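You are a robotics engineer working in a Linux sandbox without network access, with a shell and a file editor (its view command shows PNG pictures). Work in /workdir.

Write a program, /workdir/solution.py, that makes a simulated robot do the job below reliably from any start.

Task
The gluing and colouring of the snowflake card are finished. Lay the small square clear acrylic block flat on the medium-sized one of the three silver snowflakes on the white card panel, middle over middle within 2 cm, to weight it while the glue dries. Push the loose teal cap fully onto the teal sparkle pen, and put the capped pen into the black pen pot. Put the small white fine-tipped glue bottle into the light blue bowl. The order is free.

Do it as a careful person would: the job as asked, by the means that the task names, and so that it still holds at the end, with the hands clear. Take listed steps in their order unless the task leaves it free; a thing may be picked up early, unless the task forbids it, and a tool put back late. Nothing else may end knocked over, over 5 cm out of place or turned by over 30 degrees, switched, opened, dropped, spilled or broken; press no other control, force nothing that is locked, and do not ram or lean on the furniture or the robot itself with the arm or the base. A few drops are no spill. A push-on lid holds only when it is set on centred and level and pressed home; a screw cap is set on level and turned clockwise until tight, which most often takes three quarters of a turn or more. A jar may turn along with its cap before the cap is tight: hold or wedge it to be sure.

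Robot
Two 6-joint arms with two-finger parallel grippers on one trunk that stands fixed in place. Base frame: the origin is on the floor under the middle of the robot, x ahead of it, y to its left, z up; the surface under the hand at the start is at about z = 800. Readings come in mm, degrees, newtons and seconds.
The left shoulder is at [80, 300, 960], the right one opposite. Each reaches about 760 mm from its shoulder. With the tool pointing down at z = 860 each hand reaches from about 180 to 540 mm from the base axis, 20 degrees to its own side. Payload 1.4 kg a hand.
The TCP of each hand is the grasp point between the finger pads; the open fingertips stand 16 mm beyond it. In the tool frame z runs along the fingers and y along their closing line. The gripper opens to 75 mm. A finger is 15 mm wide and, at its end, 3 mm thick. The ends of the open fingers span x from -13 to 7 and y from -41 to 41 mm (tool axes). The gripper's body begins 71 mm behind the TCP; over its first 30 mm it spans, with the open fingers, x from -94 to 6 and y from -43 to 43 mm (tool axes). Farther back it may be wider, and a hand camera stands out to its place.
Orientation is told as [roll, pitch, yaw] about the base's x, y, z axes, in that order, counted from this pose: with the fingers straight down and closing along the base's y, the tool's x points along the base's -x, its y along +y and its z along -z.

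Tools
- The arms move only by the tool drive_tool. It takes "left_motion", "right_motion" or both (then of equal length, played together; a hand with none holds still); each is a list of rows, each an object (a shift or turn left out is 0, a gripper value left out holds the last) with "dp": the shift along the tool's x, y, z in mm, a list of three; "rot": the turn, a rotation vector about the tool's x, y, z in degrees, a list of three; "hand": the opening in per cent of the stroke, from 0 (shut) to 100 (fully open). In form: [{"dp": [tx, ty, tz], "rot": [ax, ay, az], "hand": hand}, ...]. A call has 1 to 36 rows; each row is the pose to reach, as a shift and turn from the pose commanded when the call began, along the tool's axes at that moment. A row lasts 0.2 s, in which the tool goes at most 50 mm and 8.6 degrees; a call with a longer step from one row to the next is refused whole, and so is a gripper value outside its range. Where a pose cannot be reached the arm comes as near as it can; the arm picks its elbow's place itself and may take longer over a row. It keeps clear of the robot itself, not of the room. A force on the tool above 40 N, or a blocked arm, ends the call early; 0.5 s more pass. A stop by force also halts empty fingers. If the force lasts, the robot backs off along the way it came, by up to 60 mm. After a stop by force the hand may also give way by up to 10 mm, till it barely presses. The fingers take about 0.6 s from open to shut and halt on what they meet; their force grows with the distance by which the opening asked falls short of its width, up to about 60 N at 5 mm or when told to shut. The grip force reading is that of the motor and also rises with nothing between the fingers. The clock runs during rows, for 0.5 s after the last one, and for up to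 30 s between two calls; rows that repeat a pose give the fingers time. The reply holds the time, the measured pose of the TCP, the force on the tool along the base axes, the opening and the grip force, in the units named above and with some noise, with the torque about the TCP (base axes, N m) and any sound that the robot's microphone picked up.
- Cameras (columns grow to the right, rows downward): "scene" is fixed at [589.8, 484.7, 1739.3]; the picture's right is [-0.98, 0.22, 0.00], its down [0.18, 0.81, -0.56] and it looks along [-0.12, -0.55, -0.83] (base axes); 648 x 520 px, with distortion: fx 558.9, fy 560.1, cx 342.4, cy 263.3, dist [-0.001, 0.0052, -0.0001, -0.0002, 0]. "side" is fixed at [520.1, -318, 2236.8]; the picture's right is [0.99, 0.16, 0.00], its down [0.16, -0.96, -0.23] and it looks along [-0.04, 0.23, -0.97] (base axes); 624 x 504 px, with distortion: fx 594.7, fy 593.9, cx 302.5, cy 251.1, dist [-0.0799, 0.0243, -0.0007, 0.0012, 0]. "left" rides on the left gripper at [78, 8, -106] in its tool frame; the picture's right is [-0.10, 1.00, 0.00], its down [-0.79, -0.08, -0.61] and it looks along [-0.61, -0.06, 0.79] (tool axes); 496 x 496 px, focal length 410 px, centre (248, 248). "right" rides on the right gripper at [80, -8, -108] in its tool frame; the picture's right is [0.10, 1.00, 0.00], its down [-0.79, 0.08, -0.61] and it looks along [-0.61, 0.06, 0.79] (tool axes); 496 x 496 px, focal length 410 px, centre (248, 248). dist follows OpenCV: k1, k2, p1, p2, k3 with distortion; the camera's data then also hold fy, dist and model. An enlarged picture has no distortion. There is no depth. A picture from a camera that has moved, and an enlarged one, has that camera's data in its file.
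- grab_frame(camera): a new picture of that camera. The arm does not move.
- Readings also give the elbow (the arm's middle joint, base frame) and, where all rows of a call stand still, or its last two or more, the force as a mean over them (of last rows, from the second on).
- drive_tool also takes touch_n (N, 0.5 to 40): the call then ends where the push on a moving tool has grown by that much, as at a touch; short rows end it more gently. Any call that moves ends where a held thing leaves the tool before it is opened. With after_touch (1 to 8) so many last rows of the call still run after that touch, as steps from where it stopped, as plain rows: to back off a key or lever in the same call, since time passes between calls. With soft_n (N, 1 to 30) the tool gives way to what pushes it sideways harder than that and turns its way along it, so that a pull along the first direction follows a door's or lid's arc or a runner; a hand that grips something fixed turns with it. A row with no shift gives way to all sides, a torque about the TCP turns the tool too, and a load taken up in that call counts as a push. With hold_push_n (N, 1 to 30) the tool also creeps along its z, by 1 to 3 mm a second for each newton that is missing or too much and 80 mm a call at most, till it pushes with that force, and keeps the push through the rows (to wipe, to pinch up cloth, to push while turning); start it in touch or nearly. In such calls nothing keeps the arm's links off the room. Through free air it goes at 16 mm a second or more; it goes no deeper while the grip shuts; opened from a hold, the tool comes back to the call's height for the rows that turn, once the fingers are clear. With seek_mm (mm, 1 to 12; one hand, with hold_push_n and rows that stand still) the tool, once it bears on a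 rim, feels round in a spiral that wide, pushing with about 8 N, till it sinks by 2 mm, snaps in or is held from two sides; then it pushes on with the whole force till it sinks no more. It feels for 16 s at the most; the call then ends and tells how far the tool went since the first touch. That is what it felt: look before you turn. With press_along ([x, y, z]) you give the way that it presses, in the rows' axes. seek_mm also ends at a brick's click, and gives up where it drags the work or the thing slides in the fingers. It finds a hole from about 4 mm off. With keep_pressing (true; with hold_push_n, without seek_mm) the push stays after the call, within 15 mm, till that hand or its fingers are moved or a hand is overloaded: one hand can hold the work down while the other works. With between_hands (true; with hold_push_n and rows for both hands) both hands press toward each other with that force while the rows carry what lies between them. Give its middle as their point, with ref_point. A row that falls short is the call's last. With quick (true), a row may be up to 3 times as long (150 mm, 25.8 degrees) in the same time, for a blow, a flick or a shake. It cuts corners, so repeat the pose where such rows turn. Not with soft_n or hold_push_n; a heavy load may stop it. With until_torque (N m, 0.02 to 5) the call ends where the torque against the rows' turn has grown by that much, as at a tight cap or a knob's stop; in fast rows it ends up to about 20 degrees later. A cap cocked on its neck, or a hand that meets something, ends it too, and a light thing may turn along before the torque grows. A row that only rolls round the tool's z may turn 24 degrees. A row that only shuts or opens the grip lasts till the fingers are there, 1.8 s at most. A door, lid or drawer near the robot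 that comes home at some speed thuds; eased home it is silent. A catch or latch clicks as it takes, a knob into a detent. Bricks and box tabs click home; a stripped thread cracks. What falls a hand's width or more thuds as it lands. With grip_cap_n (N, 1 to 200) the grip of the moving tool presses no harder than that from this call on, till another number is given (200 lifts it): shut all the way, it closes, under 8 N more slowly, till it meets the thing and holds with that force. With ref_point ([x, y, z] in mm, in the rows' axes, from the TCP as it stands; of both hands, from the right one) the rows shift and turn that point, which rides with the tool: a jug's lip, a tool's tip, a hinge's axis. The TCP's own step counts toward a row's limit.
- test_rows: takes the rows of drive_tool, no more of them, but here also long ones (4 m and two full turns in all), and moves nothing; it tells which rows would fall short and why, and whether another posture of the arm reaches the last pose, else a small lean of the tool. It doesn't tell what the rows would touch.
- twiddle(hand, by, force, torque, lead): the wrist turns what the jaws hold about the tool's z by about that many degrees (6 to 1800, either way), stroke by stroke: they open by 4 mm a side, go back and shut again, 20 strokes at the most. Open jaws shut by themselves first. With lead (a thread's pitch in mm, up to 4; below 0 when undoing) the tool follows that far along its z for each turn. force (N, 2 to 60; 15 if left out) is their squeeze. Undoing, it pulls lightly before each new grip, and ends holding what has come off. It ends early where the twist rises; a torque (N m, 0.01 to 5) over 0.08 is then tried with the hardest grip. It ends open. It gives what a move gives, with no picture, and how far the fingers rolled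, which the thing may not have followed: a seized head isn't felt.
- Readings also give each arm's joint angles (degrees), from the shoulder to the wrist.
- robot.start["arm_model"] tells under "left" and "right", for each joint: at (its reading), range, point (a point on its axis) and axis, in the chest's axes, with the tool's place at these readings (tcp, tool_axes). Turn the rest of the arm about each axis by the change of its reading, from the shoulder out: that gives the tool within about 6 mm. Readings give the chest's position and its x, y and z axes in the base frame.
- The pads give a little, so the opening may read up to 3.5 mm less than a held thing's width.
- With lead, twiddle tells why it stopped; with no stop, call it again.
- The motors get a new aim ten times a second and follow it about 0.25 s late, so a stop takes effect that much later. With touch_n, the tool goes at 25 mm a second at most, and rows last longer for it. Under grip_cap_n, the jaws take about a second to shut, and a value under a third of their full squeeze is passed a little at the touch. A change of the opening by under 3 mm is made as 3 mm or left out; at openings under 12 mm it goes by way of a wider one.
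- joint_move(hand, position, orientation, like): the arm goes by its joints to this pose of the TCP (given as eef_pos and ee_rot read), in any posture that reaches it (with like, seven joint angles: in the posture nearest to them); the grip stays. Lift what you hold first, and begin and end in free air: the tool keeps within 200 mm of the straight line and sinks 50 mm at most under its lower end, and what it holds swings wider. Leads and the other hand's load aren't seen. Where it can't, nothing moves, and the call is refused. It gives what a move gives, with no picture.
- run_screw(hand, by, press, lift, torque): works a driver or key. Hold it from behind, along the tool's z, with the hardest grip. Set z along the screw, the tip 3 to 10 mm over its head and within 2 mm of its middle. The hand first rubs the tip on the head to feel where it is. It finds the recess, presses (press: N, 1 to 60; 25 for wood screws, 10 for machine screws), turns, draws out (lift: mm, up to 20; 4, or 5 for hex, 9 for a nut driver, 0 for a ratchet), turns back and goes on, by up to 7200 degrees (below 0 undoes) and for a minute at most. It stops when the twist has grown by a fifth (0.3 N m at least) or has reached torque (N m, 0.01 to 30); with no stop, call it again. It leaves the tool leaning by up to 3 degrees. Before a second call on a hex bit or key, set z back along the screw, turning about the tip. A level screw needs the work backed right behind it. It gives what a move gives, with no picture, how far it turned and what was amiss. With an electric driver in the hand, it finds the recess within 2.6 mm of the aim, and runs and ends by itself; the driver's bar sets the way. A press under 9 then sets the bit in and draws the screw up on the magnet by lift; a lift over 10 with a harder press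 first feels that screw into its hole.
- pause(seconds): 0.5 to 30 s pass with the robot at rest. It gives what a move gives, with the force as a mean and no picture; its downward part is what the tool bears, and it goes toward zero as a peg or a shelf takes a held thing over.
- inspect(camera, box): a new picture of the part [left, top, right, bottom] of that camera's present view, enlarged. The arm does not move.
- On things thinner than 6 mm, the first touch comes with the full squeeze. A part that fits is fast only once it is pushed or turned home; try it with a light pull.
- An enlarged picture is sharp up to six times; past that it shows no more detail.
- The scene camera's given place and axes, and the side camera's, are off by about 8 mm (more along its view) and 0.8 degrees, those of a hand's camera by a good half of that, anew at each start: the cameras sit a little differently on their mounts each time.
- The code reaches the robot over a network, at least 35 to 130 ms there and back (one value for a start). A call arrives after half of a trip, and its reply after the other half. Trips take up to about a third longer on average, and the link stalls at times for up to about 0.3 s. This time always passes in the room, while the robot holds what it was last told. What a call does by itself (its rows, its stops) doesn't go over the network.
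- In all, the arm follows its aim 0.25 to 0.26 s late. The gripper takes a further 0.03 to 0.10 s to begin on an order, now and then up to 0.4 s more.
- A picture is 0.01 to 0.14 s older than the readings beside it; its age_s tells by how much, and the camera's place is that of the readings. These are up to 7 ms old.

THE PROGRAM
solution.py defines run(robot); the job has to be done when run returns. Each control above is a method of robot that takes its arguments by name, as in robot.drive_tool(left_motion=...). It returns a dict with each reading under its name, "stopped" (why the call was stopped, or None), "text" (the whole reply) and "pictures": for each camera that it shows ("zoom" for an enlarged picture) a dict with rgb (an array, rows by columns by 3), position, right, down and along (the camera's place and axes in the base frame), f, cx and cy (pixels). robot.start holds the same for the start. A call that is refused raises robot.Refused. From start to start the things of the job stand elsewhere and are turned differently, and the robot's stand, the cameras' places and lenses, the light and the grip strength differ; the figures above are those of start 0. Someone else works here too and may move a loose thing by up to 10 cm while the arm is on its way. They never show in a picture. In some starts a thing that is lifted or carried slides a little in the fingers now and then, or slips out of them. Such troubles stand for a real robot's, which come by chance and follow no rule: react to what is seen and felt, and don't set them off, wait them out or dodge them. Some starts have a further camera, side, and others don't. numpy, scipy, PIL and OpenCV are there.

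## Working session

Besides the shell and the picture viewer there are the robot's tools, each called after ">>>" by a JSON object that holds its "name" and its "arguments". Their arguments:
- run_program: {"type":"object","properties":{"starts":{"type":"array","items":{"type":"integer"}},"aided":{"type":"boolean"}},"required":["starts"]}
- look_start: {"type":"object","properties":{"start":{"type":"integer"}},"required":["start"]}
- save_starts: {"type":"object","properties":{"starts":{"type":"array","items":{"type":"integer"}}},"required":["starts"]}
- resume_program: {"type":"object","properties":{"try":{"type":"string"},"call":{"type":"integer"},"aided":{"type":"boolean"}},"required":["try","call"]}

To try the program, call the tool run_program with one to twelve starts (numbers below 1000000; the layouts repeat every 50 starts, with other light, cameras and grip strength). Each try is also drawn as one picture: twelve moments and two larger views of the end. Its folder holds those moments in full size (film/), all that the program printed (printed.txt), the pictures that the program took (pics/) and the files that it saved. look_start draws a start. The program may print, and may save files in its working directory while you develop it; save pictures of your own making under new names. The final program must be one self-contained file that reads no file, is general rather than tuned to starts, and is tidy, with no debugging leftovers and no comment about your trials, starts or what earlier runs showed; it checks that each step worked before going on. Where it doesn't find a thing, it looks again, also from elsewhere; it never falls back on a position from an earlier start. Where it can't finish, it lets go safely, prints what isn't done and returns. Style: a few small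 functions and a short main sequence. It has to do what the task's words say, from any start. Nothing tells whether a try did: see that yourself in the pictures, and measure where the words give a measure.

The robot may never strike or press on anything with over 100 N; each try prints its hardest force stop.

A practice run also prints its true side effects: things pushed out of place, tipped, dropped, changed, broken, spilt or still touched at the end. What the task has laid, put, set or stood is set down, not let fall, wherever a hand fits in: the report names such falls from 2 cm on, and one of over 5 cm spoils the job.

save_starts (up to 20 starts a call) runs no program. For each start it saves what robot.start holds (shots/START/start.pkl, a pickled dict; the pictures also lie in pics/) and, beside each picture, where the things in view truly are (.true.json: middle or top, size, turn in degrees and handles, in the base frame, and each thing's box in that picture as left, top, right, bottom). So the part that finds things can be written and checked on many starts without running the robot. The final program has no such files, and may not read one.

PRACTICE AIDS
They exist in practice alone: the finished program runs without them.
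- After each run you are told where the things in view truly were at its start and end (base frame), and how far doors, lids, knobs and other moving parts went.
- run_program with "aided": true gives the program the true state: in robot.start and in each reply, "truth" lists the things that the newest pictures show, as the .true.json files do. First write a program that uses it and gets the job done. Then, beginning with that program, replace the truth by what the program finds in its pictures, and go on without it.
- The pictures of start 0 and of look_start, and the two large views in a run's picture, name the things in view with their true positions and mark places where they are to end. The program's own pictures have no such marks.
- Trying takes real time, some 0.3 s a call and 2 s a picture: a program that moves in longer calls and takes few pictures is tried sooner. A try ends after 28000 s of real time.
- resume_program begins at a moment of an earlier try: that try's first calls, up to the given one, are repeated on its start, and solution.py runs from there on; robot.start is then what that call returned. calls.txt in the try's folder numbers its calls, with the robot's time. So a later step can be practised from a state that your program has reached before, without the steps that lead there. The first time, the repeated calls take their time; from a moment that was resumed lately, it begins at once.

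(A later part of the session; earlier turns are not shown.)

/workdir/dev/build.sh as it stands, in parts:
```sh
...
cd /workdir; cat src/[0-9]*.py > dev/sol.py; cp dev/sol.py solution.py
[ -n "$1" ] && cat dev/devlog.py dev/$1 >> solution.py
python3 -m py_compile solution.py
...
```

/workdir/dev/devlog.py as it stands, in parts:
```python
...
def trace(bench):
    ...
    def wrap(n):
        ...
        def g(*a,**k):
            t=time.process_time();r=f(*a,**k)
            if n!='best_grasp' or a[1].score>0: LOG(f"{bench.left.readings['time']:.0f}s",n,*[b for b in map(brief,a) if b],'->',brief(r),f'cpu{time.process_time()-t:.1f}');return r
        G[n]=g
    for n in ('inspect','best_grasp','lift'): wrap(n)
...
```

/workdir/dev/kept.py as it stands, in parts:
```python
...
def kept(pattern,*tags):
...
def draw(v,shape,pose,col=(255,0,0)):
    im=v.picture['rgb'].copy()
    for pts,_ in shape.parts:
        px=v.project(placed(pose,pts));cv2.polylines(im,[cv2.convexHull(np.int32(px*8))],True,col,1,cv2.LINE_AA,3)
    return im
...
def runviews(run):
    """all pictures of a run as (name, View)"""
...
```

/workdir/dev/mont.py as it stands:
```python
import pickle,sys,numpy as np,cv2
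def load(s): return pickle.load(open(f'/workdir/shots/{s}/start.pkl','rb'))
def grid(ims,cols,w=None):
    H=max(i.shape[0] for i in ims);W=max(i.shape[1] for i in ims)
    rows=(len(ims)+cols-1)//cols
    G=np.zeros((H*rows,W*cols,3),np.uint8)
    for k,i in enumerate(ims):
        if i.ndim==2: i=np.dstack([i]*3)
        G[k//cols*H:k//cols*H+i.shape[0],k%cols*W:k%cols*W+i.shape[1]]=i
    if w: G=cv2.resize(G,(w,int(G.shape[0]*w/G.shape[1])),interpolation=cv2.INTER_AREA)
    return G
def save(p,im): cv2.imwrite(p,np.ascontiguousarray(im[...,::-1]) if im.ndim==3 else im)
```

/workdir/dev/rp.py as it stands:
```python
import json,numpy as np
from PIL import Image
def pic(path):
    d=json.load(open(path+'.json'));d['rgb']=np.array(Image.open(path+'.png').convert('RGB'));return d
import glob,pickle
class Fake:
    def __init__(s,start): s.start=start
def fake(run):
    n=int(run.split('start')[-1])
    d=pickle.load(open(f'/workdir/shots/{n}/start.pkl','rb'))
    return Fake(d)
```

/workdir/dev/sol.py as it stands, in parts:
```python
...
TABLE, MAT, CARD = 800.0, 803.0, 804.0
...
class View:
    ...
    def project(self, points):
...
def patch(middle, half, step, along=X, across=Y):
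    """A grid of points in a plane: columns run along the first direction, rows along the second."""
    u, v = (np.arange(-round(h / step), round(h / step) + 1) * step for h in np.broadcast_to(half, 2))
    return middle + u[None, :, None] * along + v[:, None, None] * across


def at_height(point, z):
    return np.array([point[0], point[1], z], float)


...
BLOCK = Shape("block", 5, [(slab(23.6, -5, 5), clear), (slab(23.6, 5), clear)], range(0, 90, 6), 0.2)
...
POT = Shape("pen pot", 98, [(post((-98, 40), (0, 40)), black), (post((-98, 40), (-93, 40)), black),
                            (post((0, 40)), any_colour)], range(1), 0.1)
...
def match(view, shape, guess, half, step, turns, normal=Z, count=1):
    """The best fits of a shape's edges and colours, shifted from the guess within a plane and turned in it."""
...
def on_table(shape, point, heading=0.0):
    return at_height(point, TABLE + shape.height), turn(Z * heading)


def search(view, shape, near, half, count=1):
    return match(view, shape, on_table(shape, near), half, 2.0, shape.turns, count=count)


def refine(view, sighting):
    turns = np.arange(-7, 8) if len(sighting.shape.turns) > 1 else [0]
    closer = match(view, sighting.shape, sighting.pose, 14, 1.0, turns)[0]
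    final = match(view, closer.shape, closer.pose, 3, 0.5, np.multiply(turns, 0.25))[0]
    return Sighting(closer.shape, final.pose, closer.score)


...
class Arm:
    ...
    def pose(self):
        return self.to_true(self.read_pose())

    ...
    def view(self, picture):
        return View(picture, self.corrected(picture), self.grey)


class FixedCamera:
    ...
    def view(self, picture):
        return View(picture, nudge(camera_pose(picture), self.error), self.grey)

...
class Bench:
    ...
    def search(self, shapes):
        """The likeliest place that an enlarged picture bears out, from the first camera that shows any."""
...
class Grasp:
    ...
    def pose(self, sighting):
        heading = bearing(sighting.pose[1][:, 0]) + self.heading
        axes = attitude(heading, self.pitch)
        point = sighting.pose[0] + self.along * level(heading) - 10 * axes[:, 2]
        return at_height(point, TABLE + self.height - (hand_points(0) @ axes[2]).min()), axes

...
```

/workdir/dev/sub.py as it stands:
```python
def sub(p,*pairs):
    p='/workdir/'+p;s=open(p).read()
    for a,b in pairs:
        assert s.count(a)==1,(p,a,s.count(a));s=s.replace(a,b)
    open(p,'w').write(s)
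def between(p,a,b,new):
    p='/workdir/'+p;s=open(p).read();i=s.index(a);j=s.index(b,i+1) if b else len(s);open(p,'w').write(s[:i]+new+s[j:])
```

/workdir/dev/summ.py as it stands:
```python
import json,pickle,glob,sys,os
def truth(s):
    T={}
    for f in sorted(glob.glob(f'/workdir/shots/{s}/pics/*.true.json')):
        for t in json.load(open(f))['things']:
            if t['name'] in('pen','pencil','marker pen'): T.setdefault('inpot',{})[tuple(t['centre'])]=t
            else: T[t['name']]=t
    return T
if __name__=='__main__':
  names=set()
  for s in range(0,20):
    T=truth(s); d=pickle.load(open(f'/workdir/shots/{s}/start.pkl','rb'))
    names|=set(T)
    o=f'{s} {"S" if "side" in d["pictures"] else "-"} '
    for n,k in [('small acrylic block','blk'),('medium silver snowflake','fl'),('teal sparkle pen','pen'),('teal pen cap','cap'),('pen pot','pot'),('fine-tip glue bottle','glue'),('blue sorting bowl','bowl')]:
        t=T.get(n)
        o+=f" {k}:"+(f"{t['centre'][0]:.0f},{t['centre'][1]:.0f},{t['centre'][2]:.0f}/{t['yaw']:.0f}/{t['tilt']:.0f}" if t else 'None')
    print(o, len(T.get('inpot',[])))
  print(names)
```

```bash
cd /workdir; tail -22 runs/030_start10/log.txt | cut -c1-200; sed -n '/put_pen_in_pot/,$p' runs/030_start14/log.txt | cut -c1-220;  sed -n '/put_pen_in_pot/,$p' runs/030_start16/log.txt | cut -c1-220
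```

```text
182s best_grasp pen@[495.3 100.  805.5]/90:0.49 ->  cpu0.1
182s best_grasp pen@[495.3 100.  805.5]/90:0.49 -> right h0 p50 a0.0 cpu0.9
  confirm pen 0.56 [-1.5  5.5  0. ]
  grip right 10.4 28.7 [494.5 100.  818.6] [-0.2, -2.4, 1.2]
202s lift pen@[495.3 100.  805.5]/90:0.49 right h0 p50 a0.0 -> right cpu0.3
CRASH ~^^^^^^^
  File "solution.py", line 1232, in pick_up_pen
    pick_up(bench, bench.find(bench.pen), grasps)
    ~~~~~~~^^^^^^^^^^^^^^^^^^^^^^^^^^^^^^^^^^^^^^
  File "solution.py", line 1027, in pick_up
    set_down(bench, lift(bench, sighting, grasp), grasps)
    ~~~~~~~~^^^^^^^^^^^^^^^^^^^^^^^^^^^^^^^^^^^^^^^^^^^^^
  File "solution.py", line 1596, in g
    r=f(*a,**k);hook(r,*a,**k);return r
  File "solution.py", line 1063, in set_down
    pose = max(((at_height((bench.flake[0] - x, y), height), attitude(heading, pitch))
                for x, y, heading in product((200, 240, 280), range(-120, 121, 40), range(-90, 91, 20))), key=merit)
  File "solution.py", line 1060, in merit
    regrasp = best_grasp(bench, lying, grasps if room > 3 and gap > 5 else ())[0]
              ~~~~~~~~~~~~~~~~~~~~~~~~~~~~~~~~~~~~~~~~~~~~~~~~~~~~~~~~~~~~~~~~^^^
TypeError: 'NoneType' object is not subscriptable

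== put_pen_in_pot 367s [-16. -26. 101.  68.  79. -11.] [-14. -27. 103.  68.  82. -12.]
  flake [0. 0. 0.] 0.151
367s inspect scene block@[519.8  -5.6 805. ]/38:0.43 -> block@[519.7  -6.1 805. ]/38:0.44 cpu0.1
367s best_grasp block@[519.7  -6.1 805. ]/38:0.44 -> right h0 p42 a0 cpu0.3
  confirm block 0.43 [-1.6  7.   0. ]
  grip right 47.0 27.8 [512.   -4.4 816.7] [-2.5, -2.0, 2.8]
390s lift block@[519.7  -6.1 805. ]/38:0.44 right h0 p42 a0 -> right cpu0.3
  TEXT right stopped in row 10 (right hand): the held thing left the tool; the commanded pose is now the measured one
393s PRINT Setback: right hand: stopped in row 10 (right hand): the held thing left the tool; the commanded pose is now the measured one.
   ~MOVED small acrylic block [517.   0. 805.] -> [661. -47. 809.] yaw -64.0 tilt 0 between 378s and 402s
   ~MOVED medium silver snowflake [677. -47. 804.] -> [681. -52. 804.] yaw -86.0 tilt 0 between 378s and 402s
  flake [ 5. -3.  0.] 0.104
402s inspect scene block@[663.  -43.7 805. ]/26:0.38 -> block@[662.6 -43.5 805. ]/25:0.32 cpu0.1
402s inspect scene block@[ 591.1 -256.   805. ]/-0:0.26 -> block@[ 591.1 -256.   805. ]/-0:0.26 cpu0.1
402s inspect scene block@[ 591.1 -256.   805. ]/-0:0.26 -> block@[ 591.1 -256.   805. ]/-0:0.26 cpu0.1
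402s best_grasp block@[662.6 -43.5 805. ]/25:0.32 -> right h0 p42 a0 cpu0.3
   ~MOVED white card panel [718. -55. 804.] -> [723. -58. 804.] yaw -127.0 tilt 0 between 378s and 416s
   ~MOVED large silver snowflake [734. -84. 804.] -> [739. -86. 804.] yaw -32.0 tilt 0 between 120s and 416s
  confirm block 0.45 [10.6  3.3  0. ]
  grip right 47.2 26.2 [669.2 -42.4 819.7] [4.9, 2.1, 1.6]
429s lift block@[662.6 -43.5 805. ]/25:0.32 right h0 p42 a0 -> right cpu0.3
   ~MOVED medium silver snowflake [681. -52. 804.] -> [671. -53. 804.] yaw -88.0 tilt 0 between 416s and 447s
CHECK block 0.38 seen [-13.   -4.1   5. ] true [-7.  2.  5.]
== lay_block_on_flake 447s [-16. -26. 101.  68.  79. -11.] [-14. -27. 102.  69.  82. -12.]
447s PRINT Done.
== put_pen_in_pot 370s [-15. -26. 102.  68.  81.  -9.] [-12. -27. 103.  67.  84. -14.]
  flake [0. 0. 0.] 0.155
370s inspect scene block@[613.  217.5 805. ]/1:0.55 -> block@[613.  217.5 805. ]/1:0.55 cpu0.1
370s best_grasp block@[613.  217.5 805. ]/1:0.55 ->  cpu0.4
370s best_grasp block@[613.  217.5 805. ]/1:0.55 -> left h290 p50 a0.0 cpu2.2
384s PRINT Setback: the block is no longer where it was seen.
  flake [0. 0. 0.] 0.155
394s inspect scene block@[527.7 -95.  805. ]/8:0.51 -> block@[527.6 -96.  805. ]/8:0.54 cpu0.1
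394s inspect scene block@[612.5 217.  805. ]/1:0.49 -> block@[613.  217.5 805. ]/1:0.55 cpu0.1
394s inspect scene block@[527.6 -95.2 805. ]/7:0.43 -> block@[527.5 -96.2 805. ]/8:0.55 cpu0.1
394s best_grasp block@[527.5 -96.2 805. ]/8:0.55 -> right h0 p42 a0 cpu0.4
  confirm block 0.44 [0.7 2.1 0. ]
  grip right 0.0 9.7 [520.2 -95.1 816.5] [-0.9, -0.8, 1.4]
417s PRINT Setback: the right hand misses the block.
   ~MOVED small acrylic block [526. -96. 805.] -> [ 471. -140.  805.] yaw 7.0 tilt 0 between 407s and 428s
  flake [0. 0. 0.] 0.156
428s inspect scene block@[ 472.2 -138.5  805. ]/7:0.52 -> block@[ 472.1 -139.5  805. ]/7:0.57 cpu0.1
428s inspect scene block@[612.5 217.  805. ]/1:0.50 -> block@[613.  217.5 805. ]/1:0.55 cpu0.1
428s best_grasp block@[ 472.1 -139.5  805. ]/7:0.57 -> right h0 p42 a0 cpu0.3
  confirm block 0.45 [-1.6  0.8  0. ]
  grip right 47.0 29.2 [ 461.5 -139.7  817. ] [-1.8, -0.3, 1.8]
452s lift block@[ 472.1 -139.5  805. ]/7:0.57 right h0 p42 a0 -> right cpu0.3
CHECK block 0.53 seen [0.7 0.7 5. ] true [1. 0. 5.]
== lay_block_on_flake 472s [-15. -26. 102.  68.  81.  -9.] [-11. -27. 103.  68.  85. -14.]
472s PRINT Done.
```

```bash
cd /workdir/dev; python3 - <<'EOF'
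from sub import *
sub('dev/devlog.py',("f'cpu{time.process_time()-t:.1f}');return r","f'cpu{time.process_time()-t:.1f}')\n            return r"))
EOF
grep -n "block" ../runs/030_start16/log.txt | head -8 | cut -c1-200; cat > k23.py <<'EOF'
from kept import *
import json
for t in json.load(open(glob.glob('/workdir/shots/16/pics/*scene.true.json')[0] if glob.glob('/workdir/shots/16/pics/*scene.true.json') else glob.glob('/workdir/shots/16/*scene*.json')[0])).get('things',[]) if 0 else []: pass
T=truth(16)
for n in T:
    if any(k in n for k in ('block','pad','card','mat')): print(n,T[n]['centre'],T[n].get('size'),T[n]['yaw'])
b,names,get=runviews('030_start16');ims=[]
for n in names:
    if 'zoom' in n:
        v=get(n)
        for c in ([613,217.5,805],[527,-96,805]):
            px=v.project(np.array(c,float));sz=np.array(v.picture['rgb'].shape[1::-1])
            if abs(px/sz-0.5).max()<0.1 and v.picture['f']>2500 and len(ims)<3:
                f=refine(v,search(v,BLOCK,c,16)[0]);print(n,f.score,f.pose[0]);ims+=[np.vstack([cv2.resize(v.picture['rgb'],(520,420)),cv2.resize(draw(v,BLOCK,f.pose),(520,420))])]
cv2.imwrite('/workdir/v/k20.png',np.hstack(ims)[...,::-1])
EOF
timeout 300 python3 k23.py
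```

```text
9:150s inspect scene block@[527.7 -95.  805. ]/8:0.50 -> block@[527.6 -96.  805. ]/8:0.54 cpu0.1
10:150s inspect scene block@[612.5 217.  805. ]/0:0.47 -> block@[613.  217.5 805. ]/1:0.55 cpu0.1
11:150s inspect scene block@[527.6 -95.2 805. ]/7:0.43 -> block@[527.5 -96.2 805. ]/8:0.54 cpu0.1
18:  block 0.55 [ 87.  313.5] 1
52:370s inspect scene block@[613.  217.5 805. ]/1:0.55 -> block@[613.  217.5 805. ]/1:0.55 cpu0.1
53:370s best_grasp block@[613.  217.5 805. ]/1:0.55 ->  cpu0.4
54:370s best_grasp block@[613.  217.5 805. ]/1:0.55 -> left h290 p50 a0.0 cpu2.2
55:384s PRINT Setback: the block is no longer where it was seen.
small acrylic block [526.0, -96.0, 805.0] [48.0, 48.0, 10.0] 8.0
large acrylic block [605.0, 225.0, 806.0] [84.0, 64.0, 12.0] -82.0
white background card [620.0, 350.0, 800.0] [75.0, 100.0, 0.0] -94.0
103_zoom 0.551799709205726 [527.5 -95.9 805. ]
104_zoom 0.5401161991666895 [613.  217.5 805. ]
105_zoom 0.5491164918639996 [527.5 -95.9 805. ]
```

View /workdir/v/k20.png

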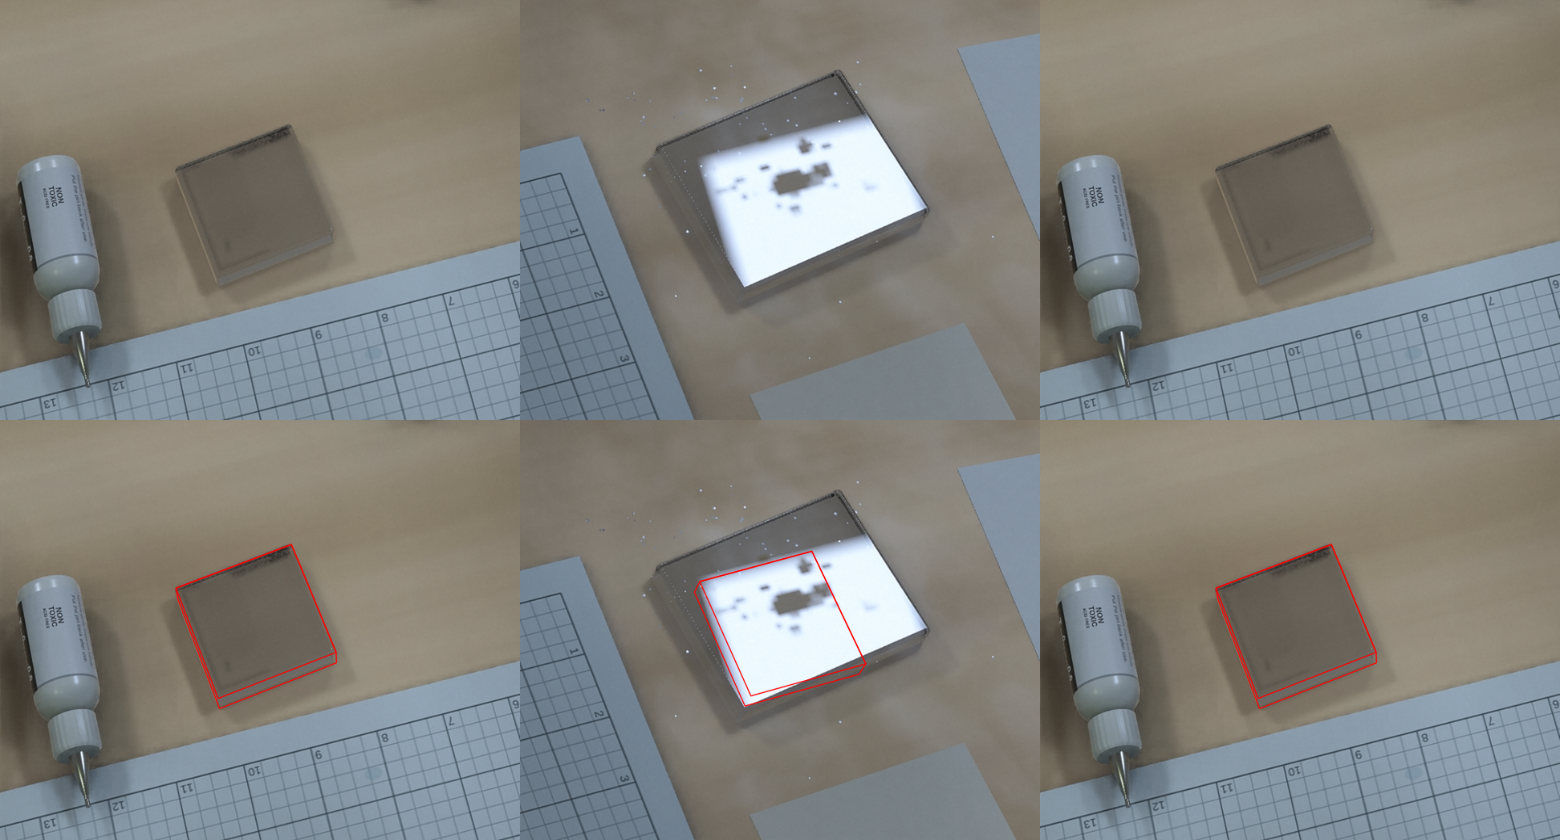

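```bash
cd /workdir/dev; cat > k24.py <<'EOF'
from kept import *
seen={}
for s in range(40):
    T=truth(s);f=np.array(T['medium silver snowflake']['centre'],float)
    for n,t in T.items(): seen.setdefault(n,[]).append((np.array(t['centre'])-f*[1,1,0],t.get('size'),t['yaw']))
for run,tag,vs,T,*m in kept('030*','teal'):
    f=np.array(T['medium silver snowflake']['centre'],float)
    for n,t in T.items(): seen.setdefault(n,[]).append((np.array(t['centre'])-f*[1,1,0],t.get('size'),t['yaw']))
for n,v in seen.items(): print(n,len(v),np.median([a for a,_,_ in v],axis=0),np.ptp([a for a,_,_ in v],axis=0)[:2],v[0][1],v[0][2])
b,names,get=runviews('030_start15');v=[get(n) for n in names if n.endswith('scene')][0]
v=b.cameras[0].view(pic('/workdir/shots/15/pics/000_scene')) if 0 else v
P=patch(at_height(b.flake,TABLE),(420,560),1.0,-Y*1.0,-X*1.0) if 0 else patch(at_height(b.flake,TABLE)-X*60,(620,360),1.0,-Y,-X)
px=(v.project(P)-0.5).astype(np.float32);im=cv2.remap(v.picture['rgb'],px[...,0],px[...,1],cv2.INTER_CUBIC)
for d in range(-600,601,100): cv2.putText(im,str(d),(620-d-15,15),0,0.45,(255,0,0));cv2.line(im,(620-d,18),(620-d,28),(255,0,0))
for d in range(-400,301,100): cv2.putText(im,str(d),(12,300-d+4),0,0.45,(255,0,0));cv2.line(im,(0,300-d),(10,300-d),(255,0,0))
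cv2.imwrite('/workdir/v/k20.png',im[...,::-1])
EOF
timeout 300 python3 k24.py
```

```text
Traceback (most recent call last):
  File "/workdir/dev/k24.py", line 5, in <module>
    for n,t in T.items(): seen.setdefault(n,[]).append((np.array(t['centre'])-f*[1,1,0],t.get('size'),t['yaw']))
                                                                 ~^^^^^^^^^^
KeyError: 'centre'
```

View /workdir/v/k20.png

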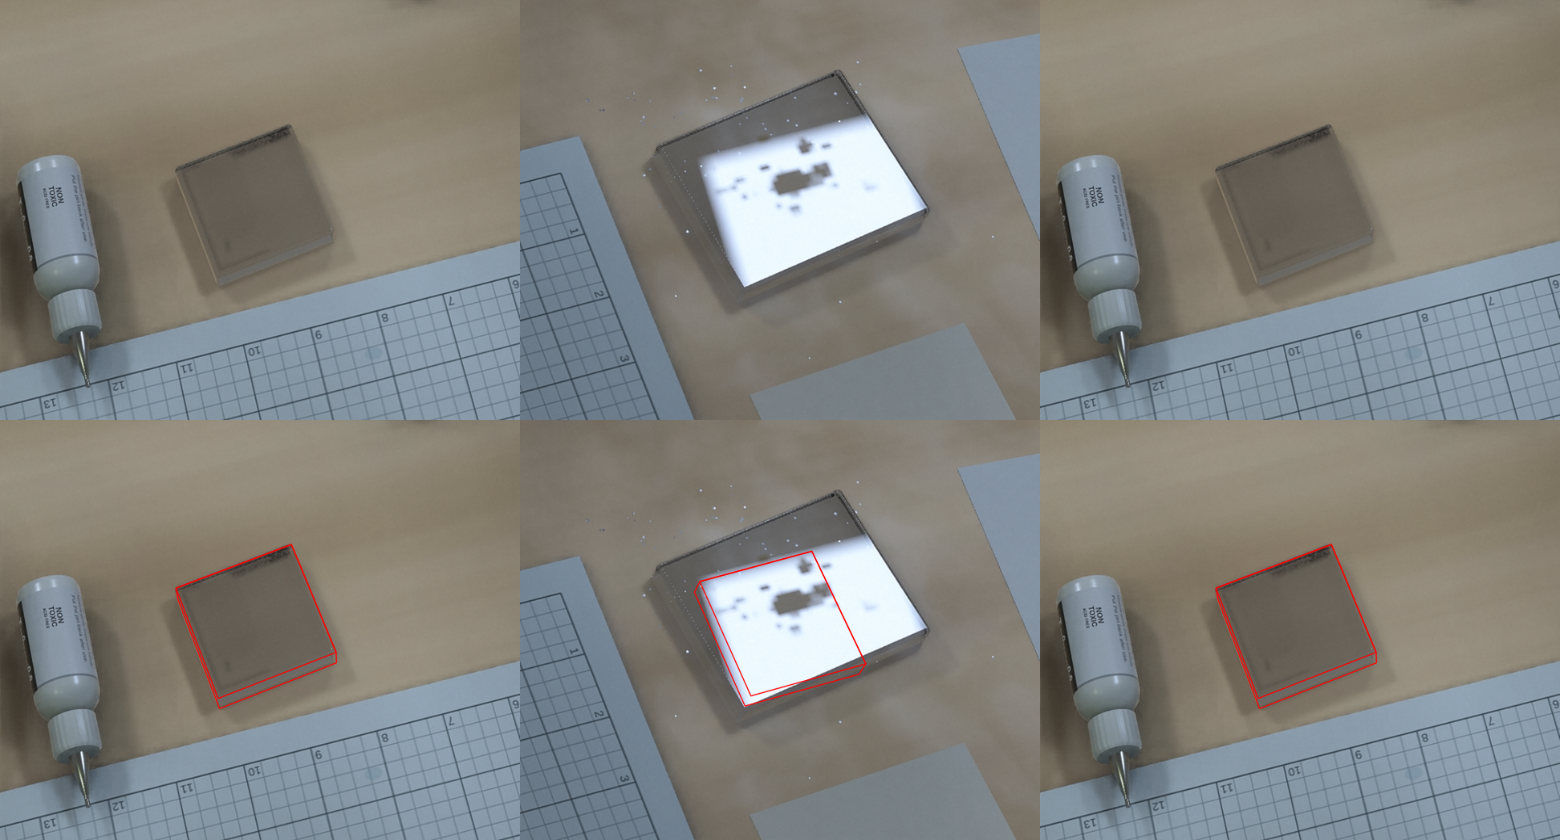

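```bash
cd /workdir/dev; sed -i "s/for n,t in T.items(): seen/for n,t in T.items():\n        if 'centre' in t: seen/" k24.py; timeout 300 python3 k24.py
```

```text
small acrylic block 56 [-182.  -22.  805.] [134. 127.] [48.0, 48.0, 10.0] -28.0
medium silver snowflake 56 [  0.   0. 804.] [0. 0.] [50.0, 50.0, 0.0] -88.0
teal sparkle pen 56 [-232.   96.  806.] [ 83. 555.] [11.0, 11.0, 139.0] -90.0
pen pot 56 [-236.  298.  849.] [140. 174.] [80.0, 80.0, 98.0] 5.0
fine-tip glue bottle 56 [-152. -123.  812.] [157. 214.] [24.0, 24.0, 61.0] -90.0
blue sorting bowl 56 [-243. -286.  821.] [167. 201.] [110.0, 107.0, 41.0] 37.0
silver sparkle pen 46 [ -63. -371.  806.] [0. 0.] [11.0, 11.0, 139.0] 95.0
glue nozzle 35 [-112. -123.  812.] [184. 194.] [18.0, 18.0, 33.0] -90.0
silver pen cap 33 [ -58. -427.  806.] [0. 0.] [11.0, 11.0, 40.0] 95.0
teal pen cap 54 [-167.  127.  820.] [128. 550.] [11.0, 11.0, 40.0] -90.0
gold sparkle pen 16 [ -26. -375.  806.] [0. 0.] [11.0, 11.0, 139.0] 98.0
large acrylic block 34 [-72. 272. 806.] [0. 0.] [84.0, 64.0, 12.0] -82.0
white background card 28 [-57. 397. 800.] [0. 0.] [75.0, 100.0, 0.0] -94.0
cream note card 15 [ 28. 272. 800.] [0. 0.] [89.0, 64.0, 0.0] -87.0
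medium snowflake die 4 [ -82. -528.  800.] [0. 0.] [52.0, 52.0, 1.0] -90.0
marker pen 16 [-246.5  305.5  871. ] [86. 85.] [135.0, 20.0, 18.0] -14.0
small silver snowflake 8 [ 42.  30. 804.] [0. 0.] [35.0, 31.0, 0.0] -67.0
white card panel 8 [ 41.  -8. 804.] [0. 0.] [108.0, 140.0, 1.0] -129.0
grid paper pad 8 [ 47. -14. 802.] [0. 0.] [432.0, 318.0, 4.0] -90.0
large silver snowflake 8 [ 57. -37. 804.] [0. 0.] [70.0, 61.0, 0.0] -33.0
ink blending tool 2 [ 48. 382. 832.] [0. 0.] [32.0, 32.0, 65.0] -90.0
blue ink pad lid 6 [128. 272. 812.] [0. 0.] [75.0, 52.0, 11.0] -95.0
wax picker 6 [   8. -350.  804.] [0. 0.] [8.0, 8.0, 134.0] -3.0
red stopper pin 8 [ -29. -248.  802.] [0. 0.] [4.0, 4.0, 28.0] -165.0
gold pen cap 4 [ -19. -430.  806.] [0. 0.] [11.0, 11.0, 40.0] 98.0
art brush 4 [-112.  617.  805.] [0. 0.] [225.0, 9.0, 10.0] -88.0
blue ink pad 4 [128. 272. 807.] [0. 0.] [75.0, 52.0, 14.0] -95.0
aqua snowflake 6 [ 155. -181.  817.] [0. 0.] [50.0, 50.0, 2.0] -77.0
scratched cutting plate 2 [ 174. -160.  814.] [0. 0.] [186.0, 136.0, 3.0] -96.0
```

View /workdir/v/k20.png

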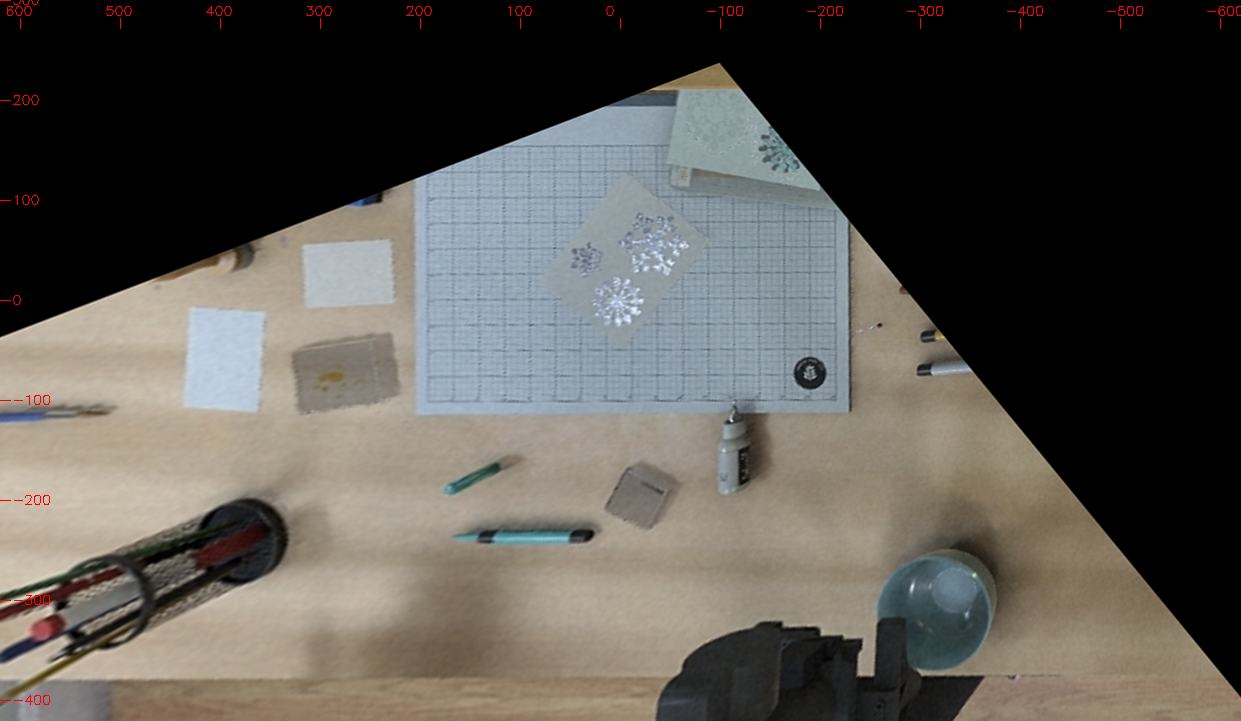

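```bash
cd /workdir/dev; cat > k20.py <<'EOF'
from kept import *
ims=[]
for run,tag,vs,T,pose,step in kept('030*','pot'):
    c=np.array(T['pen pot']['centre'],float);v=vs[0]
    now=refine(v,match(v,POT,pose,24,1.5,[0])[0]);far=[float(round(refine(v,match(v,POT,on_table(POT,c+d),24,1.5,[0])[0]).score,2)) for d in (60*X,-60*X,60*Y,-60*Y)]
    print(run,step,round(now.score,2),(now.pose[0]-c)[:2],far);ims.append(cv2.resize(draw(v,POT,now.pose),(300,300),interpolation=cv2.INTER_AREA))
ims=(ims+[ims[0]*0]*16)[:16]
cv2.imwrite('/workdir/v/k20.png',np.vstack([np.hstack(ims[i:i+4]) for i in (0,4,8,12)])[...,::-1])
EOF
timeout 300 python3 k20.py
```

```text
030_start14 2 0.0 [ 20.  -23.5] [0.02, 0.0, 0.0, 0.0]
030_start14 3 0.0 [32. 40.] [0.03, 0.0, 0.0, 0.0]
030_start14 4 0.0 [ 6. 24.] [0.03, 0.0, 0.0, 0.01]
030_start14 5 0.01 [10.  34.5] [0.03, 0.0, 0.01, 0.01]
030_start15 2 0.0 [8.5 5.5] [0.0, 0.0, 0.0, 0.0]
030_start15 3 0.0 [ 30.  -22.5] [0.02, 0.0, 0.0, 0.0]
030_start15 4 0.0 [ 16. -19.] [0.02, 0.0, 0.01, 0.01]
030_start15 5 0.01 [  4. -20.] [0.02, 0.0, 0.01, 0.01]
030_start16 2 0.0 [23.5 24. ] [0.0, 0.0, 0.0, 0.0]
030_start16 3 0.0 [  7.5 -34. ] [0.01, 0.0, 0.0, 0.01]
030_start16 4 0.0 [-22. -30.] [0.02, 0.0, 0.0, 0.01]
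030_start16 5 0.0 [25.5 12. ] [0.02, 0.0, 0.0, 0.02]
030_start17 2 0.0 [ 30. -24.] [0.01, 0.0, 0.0, 0.01]
030_start17 3 0.0 [ 15.5 -29. ] [0.02, 0.0, 0.0, 0.02]
030_start17 4 0.0 [  3.5 -19.5] [0.02, 0.0, 0.0, 0.02]
030_start17 5 0.0 [-5.5  6. ] [0.02, 0.0, 0.0, 0.02]
```

View /workdir/v/k20.png

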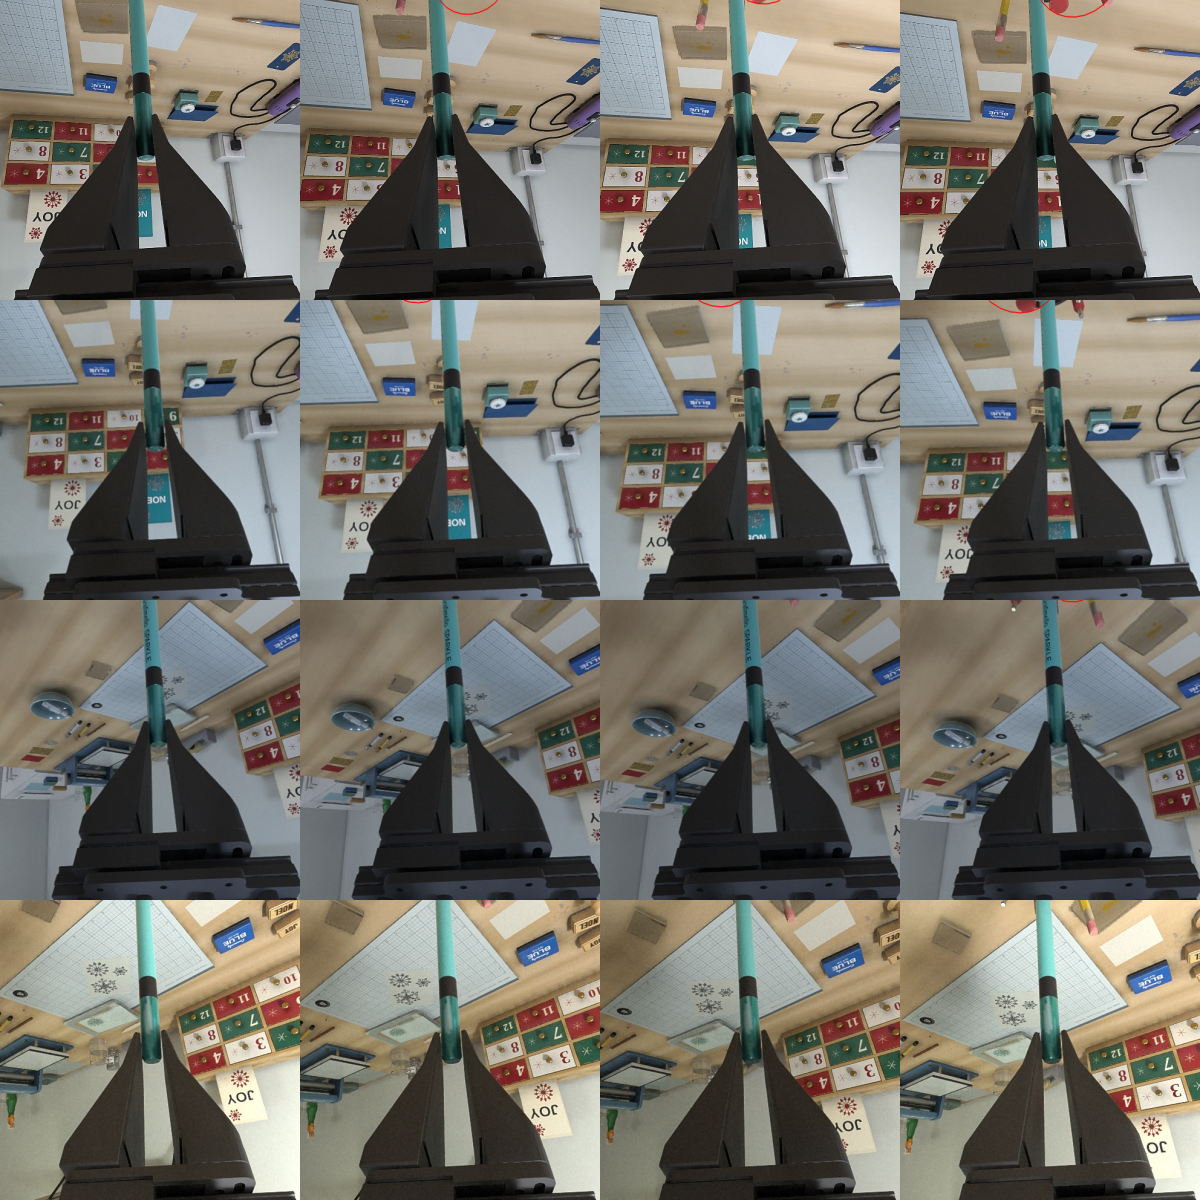

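```bash
cd /workdir; grep -H -B3 -A1 "MOVED \(small acr\|blue sort\|pen pot\|fine-tip\|teal\)" runs/02[456]*/log.txt | grep -v "stops so far" | cut -c6-190 | head -70
```

```text
024_start1/log.txt-  confirm block 0.53 [ 0.6 -3.1  0. ]
024_start1/log.txt-  grip left 47.2 25.9 [460.8 -10.3 817.5] [-0.9, 1.8, 1.8]
024_start1/log.txt-355s pick_up block@[463.6 -11.4 805. ]/29:0.56 -> left cpu0.4
024_start1/log.txt:   ~MOVED small acrylic block [462. -12. 805.] -> [625.  53. 809.] yaw 156.0 tilt 0 between 344s and 371s
024_start1/log.txt-CHECK block 0.53 seen [-2.3  0.1  5. ] planned [-0.3 -0.3  5. ] true [-1.  0.  5.]

024_start3/log.txt-  TEXT left heard: thud stopped in row 11 (left hand): the held thing left the tool; the commanded pose is now the measured one
024_start3/log.txt-226s PRINT Trying again: left hand: stopped in row 11 (left hand): the held thing left the tool; the commanded pose is now the measured one.
024_start3/log.txt-   ~held teal sparkle pen off in tool by [ 3.2  3.6 -8.2] scene
024_start3/log.txt:   ~MOVED teal pen cap [560. 130. 820.] -> [608. -15. 806.] yaw 87.0 tilt 90 between 211s and 232s
024_start3/log.txt-   ~held teal sparkle pen off in tool by [ 3.2  3.6 -8.2] scene

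024_start5/log.txt-leans [0, 0, 0, 0, 0, 0, 0, 0] 4.678240030711881
024_start5/log.txt-  pot 130 est butt [  4.6   0.9 133.4] true butt [ -3.7   0.5 135.6] mid [  0.  -2. 205.]
024_start5/log.txt-   ~held teal sparkle pen off in tool by [-18.4   0.7   5.8] scene
024_start5/log.txt:   ~MOVED pen pot [445. 312. 849.] -> [455. 311. 849.] yaw 24.0 tilt 0 between 336s and 349s
024_start5/log.txt-   ~MOVED marker pen [432. 306. 872.] -> [456. 300. 866.] yaw 155.0 tilt 120 between 336s and 349s

024_start5/log.txt-  confirm block 0.34 [0.  0.7 0. ]
024_start5/log.txt-  grip left 47.0 26.6 [503.2   2.7 816. ] [-0.8, 0.2, 0.4]
024_start5/log.txt-377s pick_up block@[508.4  -3.8 805. ]/43:0.53 -> left cpu0.4
024_start5/log.txt:   ~MOVED small acrylic block [505.  -4. 805.] -> [723.  55. 809.] yaw 70.0 tilt 0 between 364s and 394s
024_start5/log.txt-CHECK block 0.45 seen [-3.3  2.   5. ] planned [-1.   1.2  5. ] true [-4.  2.  5.]

025_start4/log.txt-  confirm block 0.42 [-0.3 -0.4  0. ]
025_start4/log.txt-  grip right 0.4 0.1 [455.1 -62.2 816.4] [-3.3, -3.7, 1.1]
025_start4/log.txt-333s PRINT Trying again: the right hand misses the block.
025_start4/log.txt:   ~MOVED small acrylic block [459. -67. 805.] -> [376. -32. 805.] yaw 148.0 tilt 0 between 323s and 344s
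025_start4/log.txt-344s inspect scene block@[378.3 -30.8 805. ]/56:0.48 -> block@[377.7 -31.3 805. ]/57:0.57 cpu0.1

026_start12/log.txt-9s inspect scene pen pot@[355.5 249.5 898. ]/0:0.57 -> pen pot@[356.5 249.5 898. ]/0:0.57 cpu0.1
026_start12/log.txt-9s inspect scene pen pot@[355.5 249.5 898. ]/0:0.56 -> pen pot@[356.5 249.5 898. ]/0:0.56 cpu0.1
026_start12/log.txt:   ~MOVED blue sorting bowl [ 442. -214.  821.] -> [ 373. -225.  821.] yaw 170.0 tilt 0 between 79s and 82s
026_start12/log.txt-106s inspect scene pen pot@[356.5 249.5 898. ]/0:0.57 -> pen pot@[353.5 261.  898. ]/0:0.57 cpu0.1
```

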